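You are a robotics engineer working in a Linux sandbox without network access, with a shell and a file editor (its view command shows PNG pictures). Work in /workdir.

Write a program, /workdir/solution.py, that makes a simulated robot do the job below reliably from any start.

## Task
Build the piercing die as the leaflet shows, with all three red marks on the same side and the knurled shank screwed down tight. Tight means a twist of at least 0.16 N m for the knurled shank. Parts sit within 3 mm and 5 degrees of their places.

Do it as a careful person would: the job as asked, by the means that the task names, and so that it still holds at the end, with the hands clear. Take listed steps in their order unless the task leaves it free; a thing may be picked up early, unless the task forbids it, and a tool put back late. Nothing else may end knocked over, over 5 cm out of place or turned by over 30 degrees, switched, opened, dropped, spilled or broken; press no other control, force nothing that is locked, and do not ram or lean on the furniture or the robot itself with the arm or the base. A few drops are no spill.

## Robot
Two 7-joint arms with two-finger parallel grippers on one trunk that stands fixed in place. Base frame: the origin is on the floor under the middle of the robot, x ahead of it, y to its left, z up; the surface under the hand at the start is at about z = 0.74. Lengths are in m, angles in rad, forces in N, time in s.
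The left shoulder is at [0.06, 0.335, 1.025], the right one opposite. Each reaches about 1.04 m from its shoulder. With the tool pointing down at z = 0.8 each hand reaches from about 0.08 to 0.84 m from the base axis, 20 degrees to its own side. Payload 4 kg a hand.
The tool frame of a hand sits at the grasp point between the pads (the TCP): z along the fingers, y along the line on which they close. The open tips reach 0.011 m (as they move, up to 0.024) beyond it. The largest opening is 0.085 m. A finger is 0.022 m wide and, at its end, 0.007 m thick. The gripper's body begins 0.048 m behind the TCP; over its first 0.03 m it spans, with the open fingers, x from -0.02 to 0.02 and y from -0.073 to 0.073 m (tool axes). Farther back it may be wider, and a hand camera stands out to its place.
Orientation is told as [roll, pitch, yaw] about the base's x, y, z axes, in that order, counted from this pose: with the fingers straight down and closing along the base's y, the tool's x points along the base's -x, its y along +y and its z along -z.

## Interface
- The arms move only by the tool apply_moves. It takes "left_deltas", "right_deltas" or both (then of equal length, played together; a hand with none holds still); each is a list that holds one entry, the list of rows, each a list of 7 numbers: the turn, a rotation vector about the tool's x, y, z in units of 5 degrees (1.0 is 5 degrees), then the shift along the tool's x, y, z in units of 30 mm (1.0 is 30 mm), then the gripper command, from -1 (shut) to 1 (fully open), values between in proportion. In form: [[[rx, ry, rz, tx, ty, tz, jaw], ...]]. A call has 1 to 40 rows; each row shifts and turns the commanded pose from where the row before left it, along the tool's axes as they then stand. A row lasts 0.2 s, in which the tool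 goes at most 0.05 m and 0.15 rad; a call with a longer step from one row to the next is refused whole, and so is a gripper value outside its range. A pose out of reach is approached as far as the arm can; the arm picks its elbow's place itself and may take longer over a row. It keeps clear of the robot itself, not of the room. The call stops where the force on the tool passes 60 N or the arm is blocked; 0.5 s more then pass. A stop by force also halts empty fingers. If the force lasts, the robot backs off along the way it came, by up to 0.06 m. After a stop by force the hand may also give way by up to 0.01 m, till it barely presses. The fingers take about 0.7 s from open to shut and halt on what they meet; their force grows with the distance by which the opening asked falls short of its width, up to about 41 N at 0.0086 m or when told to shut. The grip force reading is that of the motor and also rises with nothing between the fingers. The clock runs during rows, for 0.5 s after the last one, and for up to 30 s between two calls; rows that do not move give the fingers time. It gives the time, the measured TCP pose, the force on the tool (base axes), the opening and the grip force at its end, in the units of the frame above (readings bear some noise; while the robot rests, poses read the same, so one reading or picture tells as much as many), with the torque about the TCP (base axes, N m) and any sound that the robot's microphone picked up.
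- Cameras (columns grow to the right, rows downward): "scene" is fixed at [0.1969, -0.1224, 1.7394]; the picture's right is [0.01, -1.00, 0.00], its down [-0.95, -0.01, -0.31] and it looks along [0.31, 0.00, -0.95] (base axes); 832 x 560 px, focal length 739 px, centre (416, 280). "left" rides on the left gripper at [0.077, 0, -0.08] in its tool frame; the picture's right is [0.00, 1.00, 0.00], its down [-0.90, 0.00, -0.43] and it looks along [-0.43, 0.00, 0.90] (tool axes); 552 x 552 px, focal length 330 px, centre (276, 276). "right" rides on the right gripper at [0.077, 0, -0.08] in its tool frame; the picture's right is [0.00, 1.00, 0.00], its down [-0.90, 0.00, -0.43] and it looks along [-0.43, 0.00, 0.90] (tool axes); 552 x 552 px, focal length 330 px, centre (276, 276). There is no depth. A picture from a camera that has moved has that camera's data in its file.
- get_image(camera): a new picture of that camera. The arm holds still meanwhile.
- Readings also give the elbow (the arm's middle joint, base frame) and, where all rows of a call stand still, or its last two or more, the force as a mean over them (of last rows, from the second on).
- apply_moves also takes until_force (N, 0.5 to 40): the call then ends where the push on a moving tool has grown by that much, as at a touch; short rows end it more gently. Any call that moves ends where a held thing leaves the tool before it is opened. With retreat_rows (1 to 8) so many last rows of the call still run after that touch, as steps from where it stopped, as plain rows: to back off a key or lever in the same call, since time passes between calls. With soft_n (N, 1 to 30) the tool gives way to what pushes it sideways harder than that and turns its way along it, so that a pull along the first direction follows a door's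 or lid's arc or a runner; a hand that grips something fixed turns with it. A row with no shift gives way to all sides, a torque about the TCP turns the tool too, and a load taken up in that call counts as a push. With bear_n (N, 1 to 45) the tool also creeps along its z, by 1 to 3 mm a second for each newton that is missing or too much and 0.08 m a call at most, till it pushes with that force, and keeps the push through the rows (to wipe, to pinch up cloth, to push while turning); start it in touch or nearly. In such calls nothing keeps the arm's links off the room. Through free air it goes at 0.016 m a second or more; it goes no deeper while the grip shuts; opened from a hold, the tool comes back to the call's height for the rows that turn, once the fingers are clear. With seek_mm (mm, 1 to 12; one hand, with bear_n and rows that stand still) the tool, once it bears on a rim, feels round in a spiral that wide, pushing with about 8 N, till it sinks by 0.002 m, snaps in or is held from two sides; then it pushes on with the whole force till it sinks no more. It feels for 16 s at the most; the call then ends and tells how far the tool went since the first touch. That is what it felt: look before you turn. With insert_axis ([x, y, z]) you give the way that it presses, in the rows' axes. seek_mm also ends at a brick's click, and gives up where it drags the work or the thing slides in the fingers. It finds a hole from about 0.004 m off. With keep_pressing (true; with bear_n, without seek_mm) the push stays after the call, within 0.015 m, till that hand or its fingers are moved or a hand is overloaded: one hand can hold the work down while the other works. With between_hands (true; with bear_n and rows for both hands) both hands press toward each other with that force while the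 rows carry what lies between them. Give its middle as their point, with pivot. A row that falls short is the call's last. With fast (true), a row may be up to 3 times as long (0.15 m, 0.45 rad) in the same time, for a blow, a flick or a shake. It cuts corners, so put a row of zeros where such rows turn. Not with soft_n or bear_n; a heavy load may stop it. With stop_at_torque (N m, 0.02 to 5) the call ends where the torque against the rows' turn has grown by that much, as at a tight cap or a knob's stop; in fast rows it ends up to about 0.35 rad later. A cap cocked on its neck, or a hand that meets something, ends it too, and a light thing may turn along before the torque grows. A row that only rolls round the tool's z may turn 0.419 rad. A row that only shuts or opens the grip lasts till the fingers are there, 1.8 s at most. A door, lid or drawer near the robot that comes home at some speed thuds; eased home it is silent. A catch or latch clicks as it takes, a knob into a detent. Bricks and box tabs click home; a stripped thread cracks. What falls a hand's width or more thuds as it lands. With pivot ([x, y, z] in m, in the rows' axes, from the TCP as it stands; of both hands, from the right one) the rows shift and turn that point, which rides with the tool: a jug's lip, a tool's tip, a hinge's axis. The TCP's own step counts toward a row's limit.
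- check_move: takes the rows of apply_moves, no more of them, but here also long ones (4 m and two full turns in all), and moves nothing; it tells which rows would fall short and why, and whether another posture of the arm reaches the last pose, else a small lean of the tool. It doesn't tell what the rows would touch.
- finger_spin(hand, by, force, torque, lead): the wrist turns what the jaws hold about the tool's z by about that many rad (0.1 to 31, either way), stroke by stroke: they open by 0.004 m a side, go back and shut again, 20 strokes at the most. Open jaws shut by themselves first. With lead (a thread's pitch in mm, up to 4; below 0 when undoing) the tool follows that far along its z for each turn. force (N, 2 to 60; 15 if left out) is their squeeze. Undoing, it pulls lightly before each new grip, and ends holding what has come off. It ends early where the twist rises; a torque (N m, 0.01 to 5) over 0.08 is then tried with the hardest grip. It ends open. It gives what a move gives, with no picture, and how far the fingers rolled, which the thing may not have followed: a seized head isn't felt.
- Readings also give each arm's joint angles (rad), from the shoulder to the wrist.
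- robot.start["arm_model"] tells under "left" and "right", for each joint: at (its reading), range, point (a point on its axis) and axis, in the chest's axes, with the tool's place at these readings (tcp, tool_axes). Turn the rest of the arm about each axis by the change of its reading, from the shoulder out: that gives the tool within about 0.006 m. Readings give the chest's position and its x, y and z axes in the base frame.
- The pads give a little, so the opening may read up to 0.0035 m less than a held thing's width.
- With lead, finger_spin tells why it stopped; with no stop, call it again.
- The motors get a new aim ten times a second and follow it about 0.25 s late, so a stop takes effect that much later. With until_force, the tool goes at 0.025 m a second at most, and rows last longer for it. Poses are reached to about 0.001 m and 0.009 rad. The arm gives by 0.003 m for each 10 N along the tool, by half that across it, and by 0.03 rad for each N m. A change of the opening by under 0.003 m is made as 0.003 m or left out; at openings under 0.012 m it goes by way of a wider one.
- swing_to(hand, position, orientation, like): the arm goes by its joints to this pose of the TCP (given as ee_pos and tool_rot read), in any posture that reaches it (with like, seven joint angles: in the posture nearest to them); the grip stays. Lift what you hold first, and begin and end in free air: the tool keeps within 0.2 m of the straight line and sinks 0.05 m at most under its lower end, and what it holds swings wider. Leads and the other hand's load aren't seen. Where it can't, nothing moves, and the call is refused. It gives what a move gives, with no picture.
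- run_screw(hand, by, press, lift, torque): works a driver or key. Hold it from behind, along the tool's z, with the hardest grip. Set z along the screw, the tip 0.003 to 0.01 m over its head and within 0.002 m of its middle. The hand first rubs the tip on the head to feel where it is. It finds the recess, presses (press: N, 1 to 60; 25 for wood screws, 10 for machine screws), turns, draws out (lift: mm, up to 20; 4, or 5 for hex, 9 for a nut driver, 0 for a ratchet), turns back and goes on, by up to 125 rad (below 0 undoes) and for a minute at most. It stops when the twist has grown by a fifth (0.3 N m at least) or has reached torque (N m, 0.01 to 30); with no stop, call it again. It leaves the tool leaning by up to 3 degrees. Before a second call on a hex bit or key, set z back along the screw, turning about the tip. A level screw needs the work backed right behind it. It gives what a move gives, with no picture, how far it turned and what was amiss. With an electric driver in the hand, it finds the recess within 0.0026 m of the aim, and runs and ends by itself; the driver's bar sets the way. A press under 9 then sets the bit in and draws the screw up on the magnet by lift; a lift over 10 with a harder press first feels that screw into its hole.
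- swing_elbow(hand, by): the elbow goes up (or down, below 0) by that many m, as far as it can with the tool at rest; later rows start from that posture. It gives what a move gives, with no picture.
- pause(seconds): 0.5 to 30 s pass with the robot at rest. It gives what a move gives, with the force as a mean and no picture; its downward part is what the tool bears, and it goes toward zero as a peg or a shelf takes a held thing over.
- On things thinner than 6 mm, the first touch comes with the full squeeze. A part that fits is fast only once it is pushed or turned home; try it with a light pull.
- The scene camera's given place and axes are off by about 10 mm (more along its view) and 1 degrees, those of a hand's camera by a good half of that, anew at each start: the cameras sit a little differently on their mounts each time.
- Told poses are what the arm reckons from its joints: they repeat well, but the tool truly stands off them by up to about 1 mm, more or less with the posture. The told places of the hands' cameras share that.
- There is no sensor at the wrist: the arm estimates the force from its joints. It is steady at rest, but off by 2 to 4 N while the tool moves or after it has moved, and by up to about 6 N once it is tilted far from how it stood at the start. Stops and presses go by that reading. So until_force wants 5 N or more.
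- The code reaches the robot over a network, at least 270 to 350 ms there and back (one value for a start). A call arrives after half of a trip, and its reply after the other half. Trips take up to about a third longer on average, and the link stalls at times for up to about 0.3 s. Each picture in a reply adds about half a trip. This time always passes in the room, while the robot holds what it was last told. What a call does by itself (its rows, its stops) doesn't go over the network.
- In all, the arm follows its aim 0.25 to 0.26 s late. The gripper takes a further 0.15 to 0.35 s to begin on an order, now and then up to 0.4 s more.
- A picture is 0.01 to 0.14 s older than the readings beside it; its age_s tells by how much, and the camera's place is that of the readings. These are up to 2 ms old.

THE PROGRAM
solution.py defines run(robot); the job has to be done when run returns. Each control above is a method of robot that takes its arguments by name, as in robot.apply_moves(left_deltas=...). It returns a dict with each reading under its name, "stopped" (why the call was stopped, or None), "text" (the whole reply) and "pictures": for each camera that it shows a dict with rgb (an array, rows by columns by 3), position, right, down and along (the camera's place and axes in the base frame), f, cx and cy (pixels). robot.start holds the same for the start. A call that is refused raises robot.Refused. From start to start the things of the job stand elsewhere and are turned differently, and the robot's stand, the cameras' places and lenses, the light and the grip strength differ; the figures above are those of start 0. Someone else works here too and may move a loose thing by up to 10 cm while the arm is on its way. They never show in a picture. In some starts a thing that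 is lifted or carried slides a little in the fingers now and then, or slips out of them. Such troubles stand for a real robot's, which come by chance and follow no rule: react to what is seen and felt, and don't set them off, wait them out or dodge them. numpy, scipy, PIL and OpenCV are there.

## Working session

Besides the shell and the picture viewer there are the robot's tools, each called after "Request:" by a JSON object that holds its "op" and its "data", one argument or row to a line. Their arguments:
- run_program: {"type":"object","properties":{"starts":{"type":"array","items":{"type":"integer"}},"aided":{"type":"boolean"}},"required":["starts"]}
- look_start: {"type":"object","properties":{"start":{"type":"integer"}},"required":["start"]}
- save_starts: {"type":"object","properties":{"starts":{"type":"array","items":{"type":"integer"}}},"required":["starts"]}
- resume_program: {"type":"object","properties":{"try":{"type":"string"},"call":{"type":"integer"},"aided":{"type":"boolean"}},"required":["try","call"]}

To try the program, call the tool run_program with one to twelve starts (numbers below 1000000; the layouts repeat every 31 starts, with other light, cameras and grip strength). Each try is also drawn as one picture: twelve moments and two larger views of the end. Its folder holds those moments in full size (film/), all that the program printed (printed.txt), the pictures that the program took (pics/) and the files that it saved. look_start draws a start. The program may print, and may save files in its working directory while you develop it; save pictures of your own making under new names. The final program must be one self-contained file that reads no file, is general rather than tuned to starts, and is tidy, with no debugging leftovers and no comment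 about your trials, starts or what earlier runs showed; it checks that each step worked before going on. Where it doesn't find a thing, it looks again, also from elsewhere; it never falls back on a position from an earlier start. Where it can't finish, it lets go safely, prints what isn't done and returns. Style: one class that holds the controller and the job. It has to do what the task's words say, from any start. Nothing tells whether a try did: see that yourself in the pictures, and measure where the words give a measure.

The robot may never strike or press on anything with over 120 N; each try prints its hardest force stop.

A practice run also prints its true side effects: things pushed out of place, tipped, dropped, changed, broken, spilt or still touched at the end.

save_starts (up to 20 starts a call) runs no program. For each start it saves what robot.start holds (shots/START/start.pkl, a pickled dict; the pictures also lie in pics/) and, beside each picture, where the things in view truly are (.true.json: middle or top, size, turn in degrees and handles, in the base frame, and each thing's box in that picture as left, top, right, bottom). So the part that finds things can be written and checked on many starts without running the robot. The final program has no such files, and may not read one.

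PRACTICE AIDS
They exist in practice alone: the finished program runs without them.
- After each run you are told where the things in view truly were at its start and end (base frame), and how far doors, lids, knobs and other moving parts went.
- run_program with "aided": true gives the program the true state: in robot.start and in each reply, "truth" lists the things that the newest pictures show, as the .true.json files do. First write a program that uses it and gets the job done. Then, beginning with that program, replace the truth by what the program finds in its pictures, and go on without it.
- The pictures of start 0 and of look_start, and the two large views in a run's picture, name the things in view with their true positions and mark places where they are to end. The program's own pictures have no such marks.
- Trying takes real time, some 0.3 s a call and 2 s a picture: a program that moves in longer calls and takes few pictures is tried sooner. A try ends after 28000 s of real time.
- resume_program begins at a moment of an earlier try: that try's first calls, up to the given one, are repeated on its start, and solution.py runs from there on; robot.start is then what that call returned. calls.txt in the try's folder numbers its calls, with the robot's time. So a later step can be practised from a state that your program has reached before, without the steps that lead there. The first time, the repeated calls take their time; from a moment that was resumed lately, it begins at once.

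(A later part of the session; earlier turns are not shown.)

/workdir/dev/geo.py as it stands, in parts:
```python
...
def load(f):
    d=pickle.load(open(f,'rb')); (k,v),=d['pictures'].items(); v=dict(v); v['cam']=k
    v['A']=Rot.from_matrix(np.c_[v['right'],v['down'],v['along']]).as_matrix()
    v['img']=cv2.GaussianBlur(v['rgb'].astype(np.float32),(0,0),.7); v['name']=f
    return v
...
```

```bash
cd /workdir && cat dev/base2.py && cat dev/tv.py && cat dev/t1.py && cat dev/show.py dev/crop.py && cat solution.py | head -150
```

```text
import numpy as np, cv2, pickle
from scipy.spatial.transform import Rotation as Rot
DOWN=np.diag([-1.,1.,-1.])
def rpy(r): return Rot.from_euler('xyz',r).as_matrix()@DOWN
def tip(w): return .011+np.sqrt(.0572**2-(w/2-.0054)**2)-.0438
class Base:
    def __init__(s,robot):
        s.robot=robot; s.r=robot.start; s.jaw={h:min(1,s.r[h+'_width']/.0425-1) for h in('left','right')}; s.aim={h:s.pose(h) for h in('left','right')}
    def pose(s,h): return np.array(s.r[h+'_ee_pos']),rpy(s.r[h+'_tool_rot'])
    def log(s,h,tag):
        q,Q=s.pose(h); p,R=s.aim[h]
        ex=[l for l in s.r['text'].split('\n') if not l.startswith(('left','right','chest','t:'))]
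        print(tag,h[0],s.r['t'],'z %.4f'%q[2],'err',np.round((q-p)*1e3,1),np.round(Rot.from_matrix(Q@R.T).as_rotvec()*1e3).astype(int),'F',s.r[h+'_wrist_force'],'w',s.r[h+'_width'],s.r[h+'_finger_force'],s.r['stopped'] or '',ex or '')
    def move(s,h,p=None,R=None,w=None,step=.04,hold=0,tag='',**kw):
        p0,R0=s.aim[h]
        p=p0 if p is None else np.array(p,float); R=R0 if R is None else R
        if w is not None: s.jaw[h]=float(np.clip(w/.0425-1,-1,1))
        rv=Rot.from_matrix(R0.T@R).as_rotvec()
        n=int(max(1,np.ceil(np.linalg.norm(p-p0)/step),np.ceil(np.linalg.norm(rv)/.14)))
        out=[];Rc=R0
        for i in range(n):
            out.append([*(rv/n/np.radians(5)),*(Rc.T@(p-p0)/n/.03),s.jaw[h]])
            Rc=Rc@Rot.from_rotvec(rv/n).as_matrix()
        out+=[[0]*6+[s.jaw[h]]]*hold
        s.r=s.robot.apply_moves(**{h+'_deltas':[[list(map(float,o)) for o in out]]},**kw)
        s.aim[h]=(p,R)
        if tag or s.r['stopped']: s.log(h,tag)
        if s.r['stopped'] or 'bear_n' in kw: s.aim[h]=s.pose(h)
        elif not kw:
            q,Q=s.pose(h); s.aim[h]=(p+.4*(q-p),Rot.from_rotvec(.3*Rot.from_matrix(Q@R.T).as_rotvec()).as_matrix()@R)
        return s.r
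    def up(s,h,z,**kw): return s.move(h,[*s.aim[h][0][:2],z],**kw)
    def pic(s,c,name):
        r=s.robot.get_image(camera=c); r['state']=s.r
        pickle.dump(r,open(name+'.pkl','wb'))
        return r
    def truth(s,r,name): print('   TRUTH',[(t['centre'],t['tilt'],t['yaw']) for t in r['truth'] if name in t['name']])
import sys,pickle,glob,time,json; sys.path.insert(0,'dev')
from vision import *
CAM=shift(77,-1,-78.6); CAM[:3,:3]=Rotation.from_matrix(np.c_[[0,1,0],[-.9026,0,-.4305],[-.4305,0,.9026]]).as_matrix()
def loadv(f,mount=np.eye(4),w=None):
    d=pickle.load(open(f,'rb')); (k,p),=d['pictures'].items()
    v=make_view(p,mount); v.rgb=p['rgb']; v.truth=d.get('truth')
    if k!='scene':
        v.tool=v.told@inverse(CAM); v.blinds=finger_blinds(v.tool,d['state'][k+'_width']*1e3 if 'state' in d else 85)
    return v
def draw(v,items,scene=None,sc=1):
    im=cv2.resize(v.rgb[...,::-1].copy(),None,fx=sc,fy=sc,interpolation=cv2.INTER_CUBIC)
    for it in items:
        P,_=outline(it,v.pose[:3,3],list(scene or items)+v.blinds)
        for u in (project(v,P)+.5)*sc:
            if abs(u).max()<5000: cv2.circle(im,(int(u[0]),int(u[1])),0 if sc<2 else 1,(0,255,0),-1)
    return im
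def mont(ims,cols,out='dev/a.png'):
    ims=list(ims)
    while len(ims)%cols: ims.append(ims[0]*0)
    cv2.imwrite(out,np.vstack([np.hstack(ims[i:i+cols]) for i in range(0,len(ims),cols)]))
def lev(z): return lambda g: np.full(len(g),z)
def truth0(s): return json.load(open(f'shots/{s%31}/pics/000_scene.true.json'))['things']
from tv import *
for s in map(int,sys.argv[1:]):
    T={t['name']:t for t in truth0(s)}
    for n in('left0','left1','right0','right1','right2','right3','scene'):
        v=loadv(f'runs/007_start{s}/{n}.pkl'); o=f'{s} {n:6s}'
        for k,z in(('lower die shoe',740),('upper die shoe',760),('pillar board',740),('punch board',740),('knurled shank',740)):
            t=time.time(); q,it=search(v,k,[],(620,v.pose[1,3] if n!='scene' else 0),340 if n!='scene' else 500,lev(z),resting_tilts(SHAPES[k]),KITS.get(k,()),6 if n!='scene' else 12)
            e=norm(middle(it)[:2]-np.array(T[k]['centre'][:2])*1e3) if it and k in T else -1
            o+=' | %s %.2f e%3.0f %.0fs'%(k[:3],q,e,time.time()-t)+(' t%3.0f'%np.degrees(tilt_of(it.pose)) if it and 'sha' in k else ' y%4.0f'%np.degrees(yaw_of(it.pose)) if it else '')
        print(o,flush=True)
import sys,pickle,cv2,numpy as np
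# show.py out cols scale files...
out,cols,sc=sys.argv[1],int(sys.argv[2]),float(sys.argv[3])
ims=[]
for f in sys.argv[4:]:
    if f.endswith('.pkl'):
        d=pickle.load(open(f,'rb')); d=list(d['pictures'].values())[0] if 'pictures' in d else d; im=d['rgb'][...,::-1].copy()
    else: im=cv2.imread(f)
    im=cv2.resize(im,None,fx=sc,fy=sc,interpolation=cv2.INTER_CUBIC if sc>1 else cv2.INTER_AREA)
    cv2.putText(im,f.split('/')[-1][:-4],(5,im.shape[0]-8),0,.5,(0,255,255),1); ims.append(im)
H=max(i.shape[0] for i in ims);W=max(i.shape[1] for i in ims)
ims=[cv2.copyMakeBorder(i,0,H-i.shape[0],0,W-i.shape[1],0) for i in ims]
while len(ims)%cols: ims.append(ims[0]*0)
cv2.imwrite(out,np.vstack([np.hstack(ims[i:i+cols]) for i in range(0,len(ims),cols)]))
import sys,pickle,cv2,numpy as np
# crop.py out cols tile  file:x,y,half ...
out,cols,T=sys.argv[1],int(sys.argv[2]),int(sys.argv[3])
ims=[]
for a in sys.argv[4:]:
    f,b=a.split(':'); x,y,h=map(int,b.split(','))
    if f.endswith('.pkl'):
        d=pickle.load(open(f,'rb')); d=list(d['pictures'].values())[0] if 'pictures' in d else d; im=d['rgb'][...,::-1].copy()
    else: im=cv2.imread(f)
    im=cv2.getRectSubPix(im,(2*h+1,2*h+1),(x,y))
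    im=(255*(im/255.)**.7).astype(np.uint8)
    ims.append(cv2.resize(im,(T,T),interpolation=cv2.INTER_CUBIC))
while len(ims)%cols: ims.append(ims[0]*0)
cv2.imwrite(out,np.vstack([np.hstack(ims[i:i+cols]) for i in range(0,len(ims),cols)]))
import numpy as np, cv2, pickle
from scipy.spatial.transform import Rotation as Rot
DOWN=np.diag([-1.,1.,-1.])
def rpy(r): return Rot.from_euler('xyz',r).as_matrix()@DOWN
def tip(w): return .011+np.sqrt(.0572**2-(w/2-.0054)**2)-.0438
class Base:
    def __init__(s,robot):
        s.robot=robot; s.r=robot.start; s.jaw={h:min(1,s.r[h+'_width']/.0425-1) for h in('left','right')}; s.aim={h:s.pose(h) for h in('left','right')}
    def pose(s,h): return np.array(s.r[h+'_ee_pos']),rpy(s.r[h+'_tool_rot'])
    def log(s,h,tag):
        q,Q=s.pose(h); p,R=s.aim[h]
        ex=[l for l in s.r['text'].split('\n') if not l.startswith(('left','right','chest','t:'))]
        print(tag,h[0],s.r['t'],'z %.4f'%q[2],'err',np.round((q-p)*1e3,1),np.round(Rot.from_matrix(Q@R.T).as_rotvec()*1e3).astype(int),'F',s.r[h+'_wrist_force'],'w',s.r[h+'_width'],s.r[h+'_finger_force'],s.r['stopped'] or '',ex or '')
    def move(s,h,p=None,R=None,w=None,step=.04,hold=0,tag='',**kw):
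        p0,R0=s.aim[h]
        p=p0 if p is None else np.array(p,float); R=R0 if R is None else R
        if w is not None: s.jaw[h]=float(np.clip(w/.0425-1,-1,1))
        rv=Rot.from_matrix(R0.T@R).as_rotvec()
        n=int(max(1,np.ceil(np.linalg.norm(p-p0)/step),np.ceil(np.linalg.norm(rv)/.14)))
        out=[];Rc=R0
        for i in range(n):
            out.append([*(rv/n/np.radians(5)),*(Rc.T@(p-p0)/n/.03),s.jaw[h]])
            Rc=Rc@Rot.from_rotvec(rv/n).as_matrix()
        out+=[[0]*6+[s.jaw[h]]]*hold
        s.r=s.robot.apply_moves(**{h+'_deltas':[[list(map(float,o)) for o in out]]},**kw)
        s.aim[h]=(p,R)
        if tag or s.r['stopped']: s.log(h,tag)
        if s.r['stopped'] or 'bear_n' in kw: s.aim[h]=s.pose(h)
        elif not kw:
            q,Q=s.pose(h); s.aim[h]=(p+.4*(q-p),Rot.from_rotvec(.3*Rot.from_matrix(Q@R.T).as_rotvec()).as_matrix()@R)
        return s.r
    def up(s,h,z,**kw): return s.move(h,[*s.aim[h][0][:2],z],**kw)
    def pic(s,c,name):
        r=s.robot.get_image(camera=c); r['state']=s.r
        pickle.dump(r,open(name+'.pkl','wb'))
        return r
    def truth(s,r,name): print('   TRUTH',[(t['centre'],t['tilt'],t['yaw']) for t in r['truth'] if name in t['name']])
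import time
def run(robot):
    b=Base(robot)
    for h,s in(('left',1),('right',-1)):
        b.move(h,[.45,s*.33,1.03],rpy([0,0,s*1.6]),w=.085); b.move(h,[.5,s*.25,1.0],rpy([0,0,s*np.pi]),tag='home'); print(b.r[h+'_joint angles']); b.pic(h,h+'0')
        b.move(h,[.62,s*.25,1.0],rpy([0,.5,s*np.pi]),tag='far'); print(b.r[h+'_joint angles']); b.pic(h,h+'1')
        if s==1: b.move(h,[.4,.45,1.03],rpy([0,0,np.pi]))
    b.move(h,[.68,0,.98],rpy([0,.5,-np.pi+.4]),tag='mid'); print(b.r[h+'_joint angles']); b.pic(h,h+'2')
    b.move(h,[.55,0,.98],rpy([0,.2,-np.pi+.4]),tag='mid'); print(b.r[h+'_joint angles']); b.pic(h,h+'3')
    for rows in([[0,0,0,1,0,0,1]],[[0,0,0,1,0,0,1],[0,0,0,12,0,0,1],[0,0,0,-12,0,0,1]],[[0,0,30,0,0,0,1],[0,0,30,0,0,0,1]]):
        t=time.time(); r=robot.check_move(right_deltas=[rows]); r.pop('truth',0); print(r,time.time()-t)
    b.move(h,[.7,-.3,.95],rpy([0,0,np.pi]))
    for x in(.76,.775,.785,.8,.76): b.move(h,[x,-.335,.9],rpy([0,0,np.pi]),tag='reach%.3f'%x,until_force=39); print(b.r[h+'_joint angles'])
    b.move(h,[.4,-.45,1.03],rpy([0,0,np.pi])); b.pic('scene','scene')
    t=time.time(); a=np.random.rand(3000,3000); (a*a+a).sum(); print(time.time()-t)
```

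```bash
cd /workdir && python dev/show.py dev/a.png 2 1.0 start0/pics/000_scene.png runs/007_start25/scene.pkl runs/007_start6/scene.pkl runs/007_start23/scene.pkl && python - <<'E'
import json
d=json.load(open('shots/0/pics/000_scene.true.json'))
print(d.keys())
for t in d['things']: print(t)
E
ls runs/005_start0 runs/005_start0/film | head -80
```

```text
dict_keys(['time_s', 'things'])
{'name': 'guide pillar', 'centre': [0.497, 0.197, 0.806], 'size': [0.02, 0.02, 0.124], 'yaw': -100.0, 'tilt': 0, 'foot_top_z': [0.744, 0.868], 'box': [141, 258, 182, 300]}
{'name': 'die spring', 'centre': [0.473, 0.067, 0.789], 'size': [0.033, 0.033, 0.058], 'yaw': -100.0, 'tilt': 0, 'foot_top_z': [0.76, 0.818], 'box': [248, 286, 281, 323]}
{'name': 'guide bush', 'centre': [0.43, 0.209, 0.774], 'size': [0.035, 0.035, 0.028], 'yaw': -100.0, 'tilt': 0, 'foot_top_z': [0.76, 0.788], 'box': [138, 321, 168, 350]}
{'name': 'guide pillar', 'centre': [0.486, 0.138, 0.806], 'size': [0.02, 0.02, 0.124], 'yaw': -100.0, 'tilt': 0, 'foot_top_z': [0.744, 0.868], 'box': [188, 267, 225, 309]}
{'name': 'die spring', 'centre': [0.406, 0.079, 0.789], 'size': [0.033, 0.033, 0.058], 'yaw': -100.0, 'tilt': 0, 'foot_top_z': [0.76, 0.818], 'box': [233, 336, 268, 372]}
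{'name': 'guide bush', 'centre': [0.418, 0.142, 0.774], 'size': [0.035, 0.035, 0.028], 'yaw': -100.0, 'tilt': 0, 'foot_top_z': [0.76, 0.788], 'box': [189, 332, 219, 360]}
{'name': 'die block', 'centre': [0.461, -0.261, 0.774], 'size': [0.054, 0.054, 0.02], 'yaw': -97.0, 'tilt': 0, 'foot_top_z': [0.764, 0.784], 'box': [491, 299, 537, 347]}
{'name': 'die insert', 'centre': [0.528, -0.255, 0.774], 'size': [0.014, 0.014, 0.02], 'yaw': -97.0, 'tilt': 0, 'foot_top_z': [0.764, 0.784], 'box': [501, 268, 513, 282]}
{'name': 'piercing punch', 'centre': [0.576, -0.26, 0.77], 'size': [0.013, 0.013, 0.052], 'yaw': -97.0, 'tilt': 0, 'foot_top_z': [0.744, 0.796], 'box': [506, 232, 518, 249]}
{'name': 'die insert', 'centre': [0.522, -0.302, 0.774], 'size': [0.014, 0.014, 0.02], 'yaw': -97.0, 'tilt': 0, 'foot_top_z': [0.764, 0.784], 'box': [536, 273, 549, 287]}
{'name': 'piercing punch', 'centre': [0.57, -0.308, 0.77], 'size': [0.013, 0.013, 0.052], 'yaw': -97.0, 'tilt': 0, 'foot_top_z': [0.744, 0.796], 'box': [540, 237, 553, 254]}
{'name': 'die insert', 'centre': [0.516, -0.35, 0.774], 'size': [0.014, 0.014, 0.02], 'yaw': -97.0, 'tilt': 0, 'foot_top_z': [0.764, 0.784], 'box': [571, 278, 584, 292]}
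{'name': 'piercing punch', 'centre': [0.564, -0.356, 0.77], 'size': [0.013, 0.013, 0.052], 'yaw': -97.0, 'tilt': 0, 'foot_top_z': [0.744, 0.796], 'box': [574, 242, 588, 258]}
{'name': 'upper die shoe', 'centre': [0.666, -0.05, 0.77], 'size': [0.176, 0.054, 0.02], 'yaw': -113.0, 'tilt': 0, 'foot_top_z': [0.76, 0.78], 'box': [298, 141, 424, 222]}
{'name': 'knurled shank', 'centre': [0.511, -0.51, 0.769], 'size': [0.05, 0.05, 0.058], 'yaw': 22.0, 'tilt': 0, 'foot_top_z': [0.74, 0.798], 'box': [673, 275, 713, 312]}
{'name': 'pillar board', 'centre': [0.451, 0.134, 0.75], 'size': [0.2, 0.13, 0.02], 'yaw': -100.0, 'tilt': 0, 'foot_top_z': [0.74, 0.76], 'box': [131, 268, 303, 390]}
runs/005_start0:
block_done.pkl
block_hover.pkl
bush0_done.pkl
bush0_hover.pkl
bush1_done.pkl
bush1_hover.pkl
calls.txt
film
film.png
ins0_done.pkl
ins0_hover.pkl
ins1_done.pkl
ins1_hover.pkl
ins2_done.pkl
ins2_hover.pkl
pics
pil0_done.pkl
pil0_hover.pkl
pil1_done.pkl
pil1_hover.pkl
printed.txt
pun0_done.pkl
pun0_hover.pkl
pun0_side.pkl
pun1_done.pkl
pun1_hover.pkl
pun2_done.pkl
pun2_hover.pkl
shank_done.pkl
shank_hover.pkl
shank_side.pkl
solution.py
spr0_done.pkl
spr0_hover.pkl
spr1_done.pkl
spr1_hover.pkl
upper_done.pkl
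upper_hover.pkl

runs/005_start0/film:
00_0s.png
01_22s.png
02_44s.png
03_67s.png
04_91s.png
05_115s.png
06_156s.png
07_201s.png
08_252s.png
09_312s.png
10_386s.png
11_472s.png
```

View /workdir/dev/a.png

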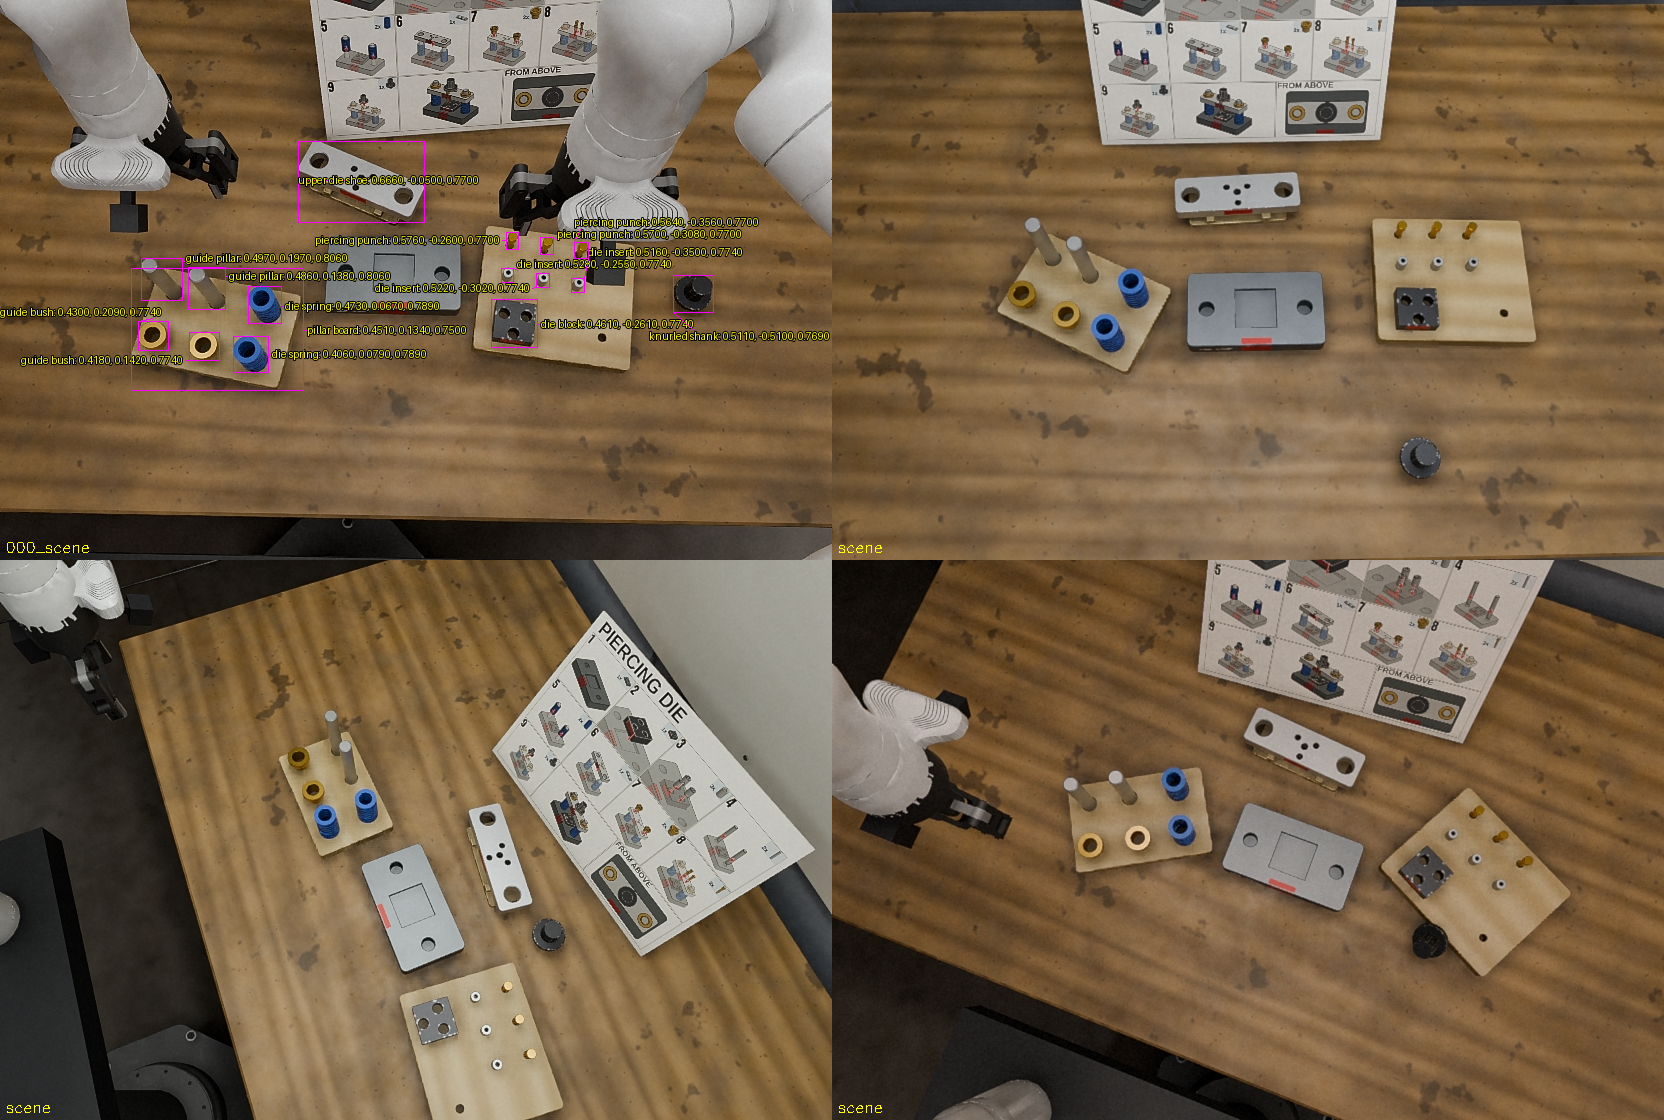

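```bash
cd /workdir && R=runs/005_start0; python dev/show.py dev/a.png 4 0.8 $R/block_hover.pkl $R/ins1_hover.pkl $R/pil1_hover.pkl $R/spr1_hover.pkl $R/upper_hover.pkl $R/bush1_hover.pkl $R/pun1_hover.pkl $R/shank_hover.pkl $R/ins2_done.pkl $R/upper_done.pkl $R/pun2_done.pkl $R/shank_done.pkl; sed -n '/^def run/,$p' $R/solution.py; grep -v TRUTH $R/printed.txt | head -40 | cut -c1-200
```

```text
def run(robot):
    b=Base(robot)
    def pp(h,name,src,ztip,w,yaw,dst,dz0,dz1,yaw2,high,n,side=False):
        z=ztip+tip(w)
        b.move(h,[*src,high],rpy([0,0,yaw]),w=min(.085,w+.02)); b.move(h,[*src,z+.02]); b.move(h,[*src,z],rpy([0,0,yaw]),tag=n+' at')
        b.move(h,w=0,tag='shut'); b.up(h,z+.03,step=.01,hold=3,tag='lift'); b.up(h,high)
        if side:
            b.move(h,[.47,-.12,1.0],rpy([0,0,-1.57])); b.move('left',[.5,.05,.97],rpy([-1.5,0,0])); b.pic('left',n+'_side'); b.move('left',[.45,.3,1.0],rpy([0,0,0]))
        b.move(h,[*dst,high],rpy([0,0,yaw2])); b.move(h,[*dst,z+dz0+.015],rpy([0,0,yaw2])); b.move(h,[*dst,z+dz0+.004],rpy([0,0,yaw2]),tag='hover')
        b.truth(b.pic(h,n+'_hover'),name)
        b.up(h,z+dz1,step=.003,until_force=8,tag='down')
        if b.pose(h)[0][2]>z+dz0-.003:
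            b.move(h,bear_n=10,seek_mm=4,hold=2,tag='seek')
            b.up(h,z+dz1,step=.003,until_force=8,tag='down')
        b.move(h,hold=2,tag='rest',until_force=30)
        b.move(h,w=w+.008,tag='open'); b.up(h,z+dz0+.02,tag='up'); b.truth(b.pic(h,n+'_done'),name); b.up(h,high)
    b.move('left',[.45,.3,1.0],rpy([0,0,0]))
    C=np.array([.53105,-.10095]); tri=[np.array(t)*.017 for t in[(.5,.866),(.5,-.866),(-1,0)]]
    pp('right','block',(.4612,-.2624),.773,.054,-.1225,C,.004,-.008,0,.87,'block')
    for i,p in enumerate([(.5286,-.2556),(.5228,-.3033),(.5169,-.351)]):
        pp('right','insert',p,.776,.014,-.1225,C+tri[i],.02,0,0,.87,'ins%d'%i)
    b.move('right',[.45,-.4,1.0])
    L=np.array([.5301,-.1006]); hs=[L+s*np.array([-.0003,.066]) for s in(-1,1)]
    for i,p in enumerate([(.4861,.1375),(.4964,.1967)]):
        pp('left','pillar',p,.843,.02,-.17,hs[i],.024,-.006,0,.99,'pil%d'%i)
    for i,p in enumerate([(.4736,.067),(.4065,.0788)]):
        pp('left','spring',p,.803,.033,-.17,hs[i],.112,.003,0,.97,'spr%d'%i)
    b.move('left',[.45,.3,1.0])
    pp('right','upper',(.6677,-.051),.765,.054,-.407-np.pi/2,C,.112,.058,-np.pi/2,.95,'upper')
    b.move('right',[.45,-.4,1.0],rpy([0,0,0]))
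    for i,p in enumerate([(.4176,.1419),(.4288,.2088)]):
        pp('left','bush',p,.781,.035,-.17,hs[i],.112,.058,0,.95,'bush%d'%i)
    b.move('left',[.45,.3,1.0])
    for i,p in enumerate([(.5764,-.2613),(.5706,-.3092),(.5647,-.3569)]):
        pp('right','piercing',p,.787,.013,-.1225,C+tri[i],.102,.055,0,.96,'pun%d'%i,side=i==0)
    pp('right','shank',(.5114,-.5115),.778,.028,0,C,.106,.095,0,.96,'shank',side=True)
block at r 6.2 z 0.7930 err [ 0.  -0.5 -0.2] [4 0 0] F [0.0, -0.4, 1.0] w 0.0744 0.2  
shut r 8.4 z 0.7933 err [-0.2  0.2  0.2] [-2 -2  0] F [-0.3, 0.5, 0.6] w 0.054 40.9  
lift r 10.4 z 0.8229 err [-0.   0.  -0.3] [-2 -1  0] F [-0.1, -0.6, -3.9] w 0.054 40.3  
hover r 17.3 z 0.8013 err [0.4 0.3 0.1] [-2 -2  5] F [0.5, -1.0, -2.9] w 0.054 40.7  
down r 20.1 z 0.7914 err [-0.2 -0.1  6.2] [-2  1  3] F [0.7, -1.2, -1.6] w 0.054 40.9 stopped in row 6 (right hand): the force on the tool changed by as much as was asked; the commanded pose now lies 
rest r 21.5 z 0.7914 err [0. 0. 0.] [0 0 0] F [0.8, -1.5, -2.0] w 0.054 40.9  
open r 23.8 z 0.7903 err [ 0.   0.2 -1.1] [8 0 0] F [0.6, -0.6, 1.0] w 0.0624 0.1  
up r 24.9 z 0.8170 err [-0.2 -0.1 -0.2] [ 6 -2 -1] F [1.1, -0.2, -0.4] w 0.0624 0.0  
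ins0 at r 30.7 z 0.7997 err [-0.1 -0.7 -0.7] [-7  1  0] F [0.0, -0.4, 1.0] w 0.0343 0.0  
shut r 32.4 z 0.7998 err [-0.4 -0.4 -0.3] [-5  1  0] F [-0.1, -0.1, 1.3] w 0.0137 40.6  
lift r 34.6 z 0.8299 err [-0.1  0.  -0.5] [-3  0  0] F [-0.2, -0.1, -0.3] w 0.0137 40.9  
hover r 41.2 z 0.8237 err [ 0.4  0.2 -0.7] [2 0 4] F [0.9, -0.2, 1.0] w 0.0137 40.7  
down r 44.5 z 0.8061 err [-0.1  0.6  5.7] [1 0 3] F [-1.2, -0.3, 1.2] w 0.0137 40.8 stopped in row 8 (right hand): the force on the tool changed by as much as was asked; the commanded pose now lies on
rest r 46.0 z 0.8061 err [ 0.  -0.1  0. ] [0 0 0] F [-1.1, -0.3, 0.7] w 0.0137 40.7  
open r 47.4 z 0.8061 err [ 0.  -0.1  0. ] [0 0 0] F [-1.0, -0.5, 0.4] w 0.0228 0.1  
up r 48.5 z 0.8404 err [ 0.  -0.7  0. ] [ 0  0 -2] F [0.8, -1.0, 1.0] w 0.0228 0.0  
ins1 at r 54.5 z 0.8003 err [-0.1  0.1 -0.1] [ 4  6 -3] F [0.7, -0.4, 2.1] w 0.0336 0.1  
shut r 56.2 z 0.8003 err [-0.4 -0.2 -0. ] [ 3  4 -2] F [0.8, -0.5, 2.1] w 0.0137 40.9  
lift r 58.4 z 0.8307 err [0.2 0.2 0.3] [ 2  3 -1] F [0.9, -0.3, -1.0] w 0.0137 40.9  
hover r 63.8 z 0.8241 err [-0.  -0.1 -0.3] [0 2 0] F [0.6, 0.3, 0.3] w 0.0137 40.9  
down r 67.0 z 0.8064 err [0.4 0.6 6. ] [ 0  1 -2] F [-0.3, -0.2, 2.2] w 0.0137 40.8 stopped in row 8 (right hand): the force on the tool changed by as much as was asked; the commanded pose now lies on
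rest r 68.5 z 0.8064 err [0. 0. 0.] [0 0 0] F [-0.1, 0.0, 2.4] w 0.0137 40.7  
open r 69.9 z 0.8063 err [-0.1  0.  -0.1] [0 0 0] F [0.2, 0.1, 1.5] w 0.0228 0.1  
up r 71.0 z 0.8404 err [-0.2 -0.7  0. ] [ 2 -2  0] F [0.6, -0.5, -0.4] w 0.0228 0.1  
ins2 at r 77.2 z 0.8005 err [ 0.2 -0.1  0.1] [-2 -2  1] F [1.0, -0.2, 0.7] w 0.0336 0.1  
shut r 78.9 z 0.8005 err [-0.1 -0.2  0.1] [-2 -1  1] F [0.9, -0.2, 1.0] w 0.0137 41.0  
lift r 80.9 z 0.8305 err [0.1 0.1 0.1] [-1 -1  1] F [1.8, -0.4, 0.2] w 0.0137 41.2  
hover r 87.4 z 0.8244 err [ 0.3 -0.3  0. ] [-4  0  2] F [0.0, -1.1, 1.6] w 0.0137 40.6  
down r 90.7 z 0.8062 err [ 0.  -0.   5.8] [-3  0  1] F [0.4, -1.1, 1.7] w 0.0137 40.7 stopped in row 9 (right hand): the force on the tool changed by as much as was asked; the commanded pose now lies 
rest r 92.9 z 0.8063 err [-0.2  0.6  0.1] [ 0 -2  0] F [1.7, -2.2, 3.2] w 0.0137 41.0  
open r 94.4 z 0.8060 err [-0.4  0.3 -0.2] [ 0 -2  0] F [0.8, -3.2, 3.4] w 0.0223 0.0  
up r 95.5 z 0.8406 err [ 0.3 -0.3  0.2] [ 4  1 -1] F [0.4, 0.5, -0.2] w 0.0228 0.0  
pil0 at l 104.3 z 0.8669 err [ 0.1 -0.6 -0.3] [3 1 1] F [0.2, -0.2, 0.9] w 0.0403 0.0  
shut l 106.0 z 0.8673 err [-0.2  0.3  0.2] [-4  0 -5] F [0.5, -0.7, -0.4] w 0.0199 41.3  
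lift l 108.2 z 0.8975 err [-0.2  0.4  0.3] [-3  0 -4] F [-1.1, -2.9, -1.8] w 0.0199 41.2  
hover l 115.6 z 0.8948 err [ 0.  -0.1 -0.4] [ 3 -2  0] F [-0.8, -3.4, -2.8] w 0.0199 41.2  
down l 119.5 z 0.8691 err [ 0.1 -0.3  7.9] [1 1 0] F [0.5, -2.2, -0.8] w 0.0199 40.9 stopped in row 12 (left hand): the force on the tool changed by as much as was asked; the commanded pose now lies o
rest l 120.9 z 0.8691 err [ 0.  -0.1  0. ] [1 0 0] F [0.5, -2.3, -1.6] w 0.0199 41.1  
open l 122.4 z 0.8694 err [ 0.1 -0.1  0.3] [ 1 -2  0] F [0.5, -2.2, 0.9] w 0.0281 0.1  
up l 123.7 z 0.9109 err [-0.5  0.4 -0.3] [1 1 0] F [-0.1, -4.1, 0.0] w 0.0281 0.2  
```

View /workdir/dev/a.png

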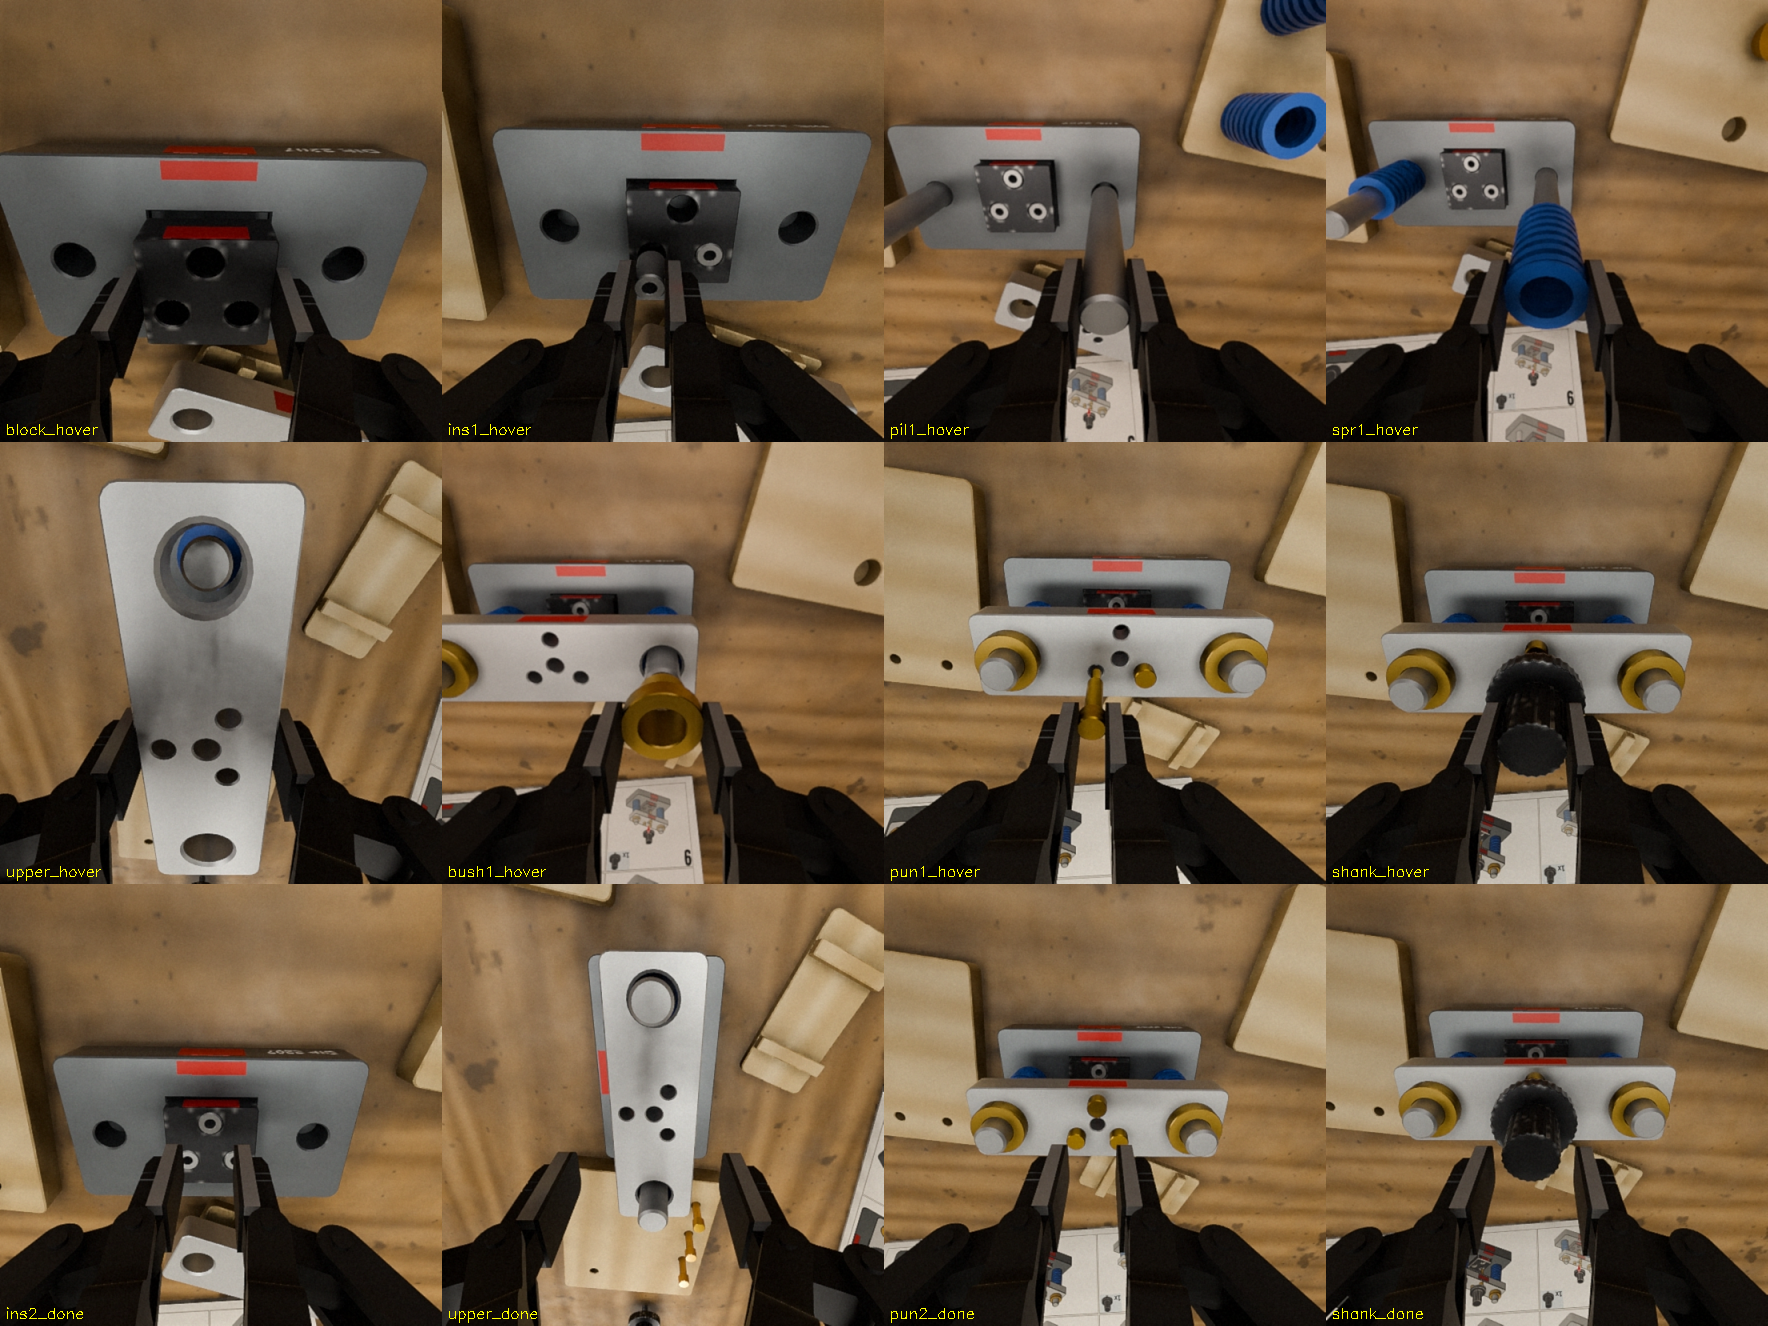

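```bash
cd /workdir && ls runs/005_start0/pics | head -8; ls runs/005_start0/pics | wc -l; cat runs/005_start0/pics/$(ls runs/005_start0/pics | grep json | sed -n 5p) | head -c 700; echo; head -5 runs/005_start0/calls.txt | cut -c1-200; cat runs/006_start0/printed.txt | cut -c1-400 | head -30; df -h . | tail -1; python - <<'E'
import pickle
d=pickle.load(open('shots/0/start.pkl','rb'))
print(d.keys())
import pprint; pprint.pprint(d['arm_model']['right'],width=200)
E
cat runs/007_start25/printed.txt | cut -c1-330
```

```text
000_left.json
000_left.png
000_right.json
000_right.png
000_scene.json
000_scene.png
014_right.json
014_right.png
70
{"position": [0.4538, -0.1027, 0.8952], "right": [-0.0051, 1.0, 0.0053], "down": [0.902, 0.0023, 0.4318], "along": [0.4318, 0.007, -0.902], "f": 330.0, "cx": 276.0, "cy": 276.0, "age_s": 0.036}
1 1.9 s apply_moves
2 3.9 s apply_moves
3 5.2 s apply_moves
4 6.2 s apply_moves
5 8.4 s apply_moves
{'by': 6.3, 'force': 15, 'torque': 0.22, 'lead': 1.5}
spin r 485.9 z 0.9044 err [ 0.5  0.1 -1.3] [  -8    8 3129] F [0.1, -0.9, 0.5] w 0.042 0.1  ['fingers rolled: 6.301', 'strokes: 3']
[0.005, 0.005, 3.12] [0.11, -0.1, 0.01] -0.546 ['stopped', 'text', 't', 'chest position', 'chest axes', 'fingers rolled', 'strokes', 'truth', 'pictures']
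   TRUTH [([0.529, -0.098, 0.872], 0, 21.0)]
   TRUTH [([0.529, -0.098, 0.836], 0, -90.0), ([0.53, -0.1, 0.754], 0, -90.0)]
{'by': 31, 'force': 15, 'torque': 0.22, 'lead': 1.5}
spin r 550.6 z 0.9015 err [-1.3 -0.8 -4.2] [ 14  -6 159] F [1.4, -0.4, -0.2] w 0.0425 0.0  ['fingers rolled: 15.533', 'strokes: 6']
[0.014, -0.007, 0.15] [0.29, 0.1, 0.14] -3.04 ['stopped', 'text', 't', 'chest position', 'chest axes', 'fingers rolled', 'strokes', 'truth', 'pictures']
   TRUTH [([0.529, -0.099, 0.868], 0, -149.0)]
   TRUTH [([0.529, -0.099, 0.836], 0, -90.0), ([0.53, -0.1, 0.754], 0, -90.0)]
{'by': 6, 'force': 15, 'torque': 0.22, 'lead': 1.5}
spin r 578.3 z 0.9020 err [-0.3 -1.9 -3.7] [   7  -20 1170] F [-0.3, -0.6, 0.5] w 0.0427 0.0 the twist at the wrist rose to the torque asked for ['fingers rolled: 2.496', 'strokes: 3', 'stopped: the twist at the wrist rose to the torque asked for']
[-0.005, -0.019, 1.161] [0.36, -0.15, -0.03] -2.164 ['stopped', 'text', 't', 'chest position', 'chest axes', 'fingers rolled', 'strokes', 'truth', 'pictures']
   TRUTH [([0.529, -0.099, 0.867], 0, 31.0)]
   TRUTH [([0.529, -0.099, 0.836], 0, -89.0), ([0.53, -0.1, 0.754], 0, -90.0)]
/dev/vda        252G  1.8G   80G   3% /
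dict_keys(['stopped', 'text', 't', 'left_ee_pos', 'left_tool_rot', 'left_wrist_force', 'left_ft_torque', 'left_width', 'left_finger_force', 'left_joint angles', 'left_elbow', 'right_ee_pos', 'right_tool_rot', 'right_wrist_force', 'right_ft_torque', 'right_width', 'right_finger_force', 'right_joint angles', 'right_elbow', 'chest position', 'chest axes', 'pictures', 'arm_model'])
{'at': [-0.64385, 0.53355, -1.31633, 1.42628, 0.51697, 1.56661, 2.50298],
 'axis': [[0.0, 0.0, 1.0], [0.6003, 0.7998, 0.0], [-0.4068, 0.3053, -0.861], [-0.5152, 0.7016, 0.4922], [-0.8051, -0.5932, 0.0027], [-0.5932, 0.8051, -0.0024], [-0.0027, 0.001, 1.0]],
 'point': [[0.06, -0.33, -0.1284], [0.0568, -0.3343, 0.0], [0.1385, -0.4036, 0.1811], [0.2208, -0.4634, 0.3654], [0.3853, -0.3353, 0.368], [0.4705, -0.2723, 0.3677], [0.4709, -0.2723, 0.2002]],
 'range': [[-3.05433, 3.05433], [-2.19911, 2.19911], [-3.05433, 3.05433], [0.03491, 2.53073], [-3.05433, 3.05433], [-2.04204, 2.04204], [-3.05433, 3.05433]],
 'slides': [False, False, False, False, False, False, False],
 'tcp': [0.4712, -0.2725, 0.0582],
 'tool_axes': [[-1.0, 0.0036, -0.0027], [0.0036, 1.0, -0.001], [0.0027, -0.001, -1.0]]}
home l 6.4 z 0.9990 err [ 0.4 -0.1 -1. ] [5 5 2] F [1.2, 0.3, -0.3] w 0.0851 0.0  
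[0.239, 0.374, 0.084, 1.548, -0.028, 1.227, -0.154]
far l 8.6 z 1.0006 err [ 0.  -0.3  0.6] [-4  4  1] F [0.4, -0.3, 0.3] w 0.0851 0.0  
[0.274, 0.344, 0.119, 1.716, 0.068, 0.593, -0.222]
home r 18.3 z 1.0005 err [0.5 0.4 0.5] [-2  4 -1] F [0.4, -2.1, 0.0] w 0.0851 0.1  
[-0.061, 0.398, -0.347, 1.536, 0.141, 1.236, -0.307]
far r 20.4 z 1.0012 err [0.5 0.1 1.2] [-2 -1  1] F [1.5, -1.6, -0.2] w 0.0851 0.0  
[-0.019, 0.365, -0.284, 1.707, 0.363, 0.62, -0.469]
mid r 23.3 z 0.9802 err [-0.6  1.2  0.2] [ 0 -1  2] F [3.4, 0.2, -2.3] w 0.0851 0.1  
[0.312, 0.696, -0.382, 1.239, 0.454, 0.78, -0.401]
mid r 25.8 z 0.9801 err [-0.9 -0.3  0.1] [-2 -1 -2] F [1.8, 1.4, -1.2] w 0.0851 0.1  
[0.382, 0.618, -0.419, 1.286, 0.339, 1.105, -0.436]
{'stopped': None, 'text': 'every row is in reach', 'every row is in reach': '', 'pictures': {}} 0.2727844715118408
{'stopped': None, 'text': 'right hand would fall short: row 2, 3 (row 2: joint 4 at its end (1 is at the shoulder); short by 0.237 m and 0.0 rad; another posture of the arm reaches the last pose)', 'right hand would fall short': 'row 2, 3 (row 2: joint 4 at its end (1 is at the shoulder); short by 0.237 m and 0.0 rad; another po
{'stopped': None, 'text': 'right hand would fall short: row 2 (row 2: joint 7 at its end (1 is at the shoulder); short by 0.0 m and 1.571 rad; another posture of the arm reaches the last pose)', 'right hand would fall short': 'row 2 (row 2: joint 7 at its end (1 is at the shoulder); short by 0.0 m and 1.571 rad; another posture 
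reach0.760 r 34.3 z 0.9000 err [0.7 0.2 0. ] [ 1 -2 -2] F [0.3, -0.9, -1.6] w 0.0851 0.0  
[-0.049, 1.176, -0.272, 0.344, 0.25, 1.632, -0.044]
reach0.775 r 35.9 z 0.8988 err [-1.7  0.7 -1.2] [ 2 -5 -2] F [1.6, 0.8, -0.6] w 0.0851 0.0  
[-0.012, 1.312, -0.257, 0.024, 0.251, 1.799, 0.003]
reach0.785 r 36.9 z 0.8997 err [-11.5   0.6  -0.3] [ 4 -7 -2] F [1.9, -0.5, -1.0] w 0.0851 0.1  
[-0.012, 1.311, -0.257, 0.026, 0.251, 1.799, 0.003]
reach0.800 r 38.1 z 0.8984 err [-25.6   0.5  -1.6] [ 4 -9 -2] F [1.6, -1.5, 2.7] w 0.0851 0.1  
[-0.01, 1.314, -0.257, 0.021, 0.251, 1.798, 0.003]
reach0.760 r 40.6 z 0.8985 err [-25.4   0.3  -1.5] [  2 -11  -2] F [1.2, -0.3, 1.2] w 0.0851 0.1  
[-0.087, 1.04, -0.279, 0.654, 0.239, 1.457, -0.082]
0.14570307731628418
```

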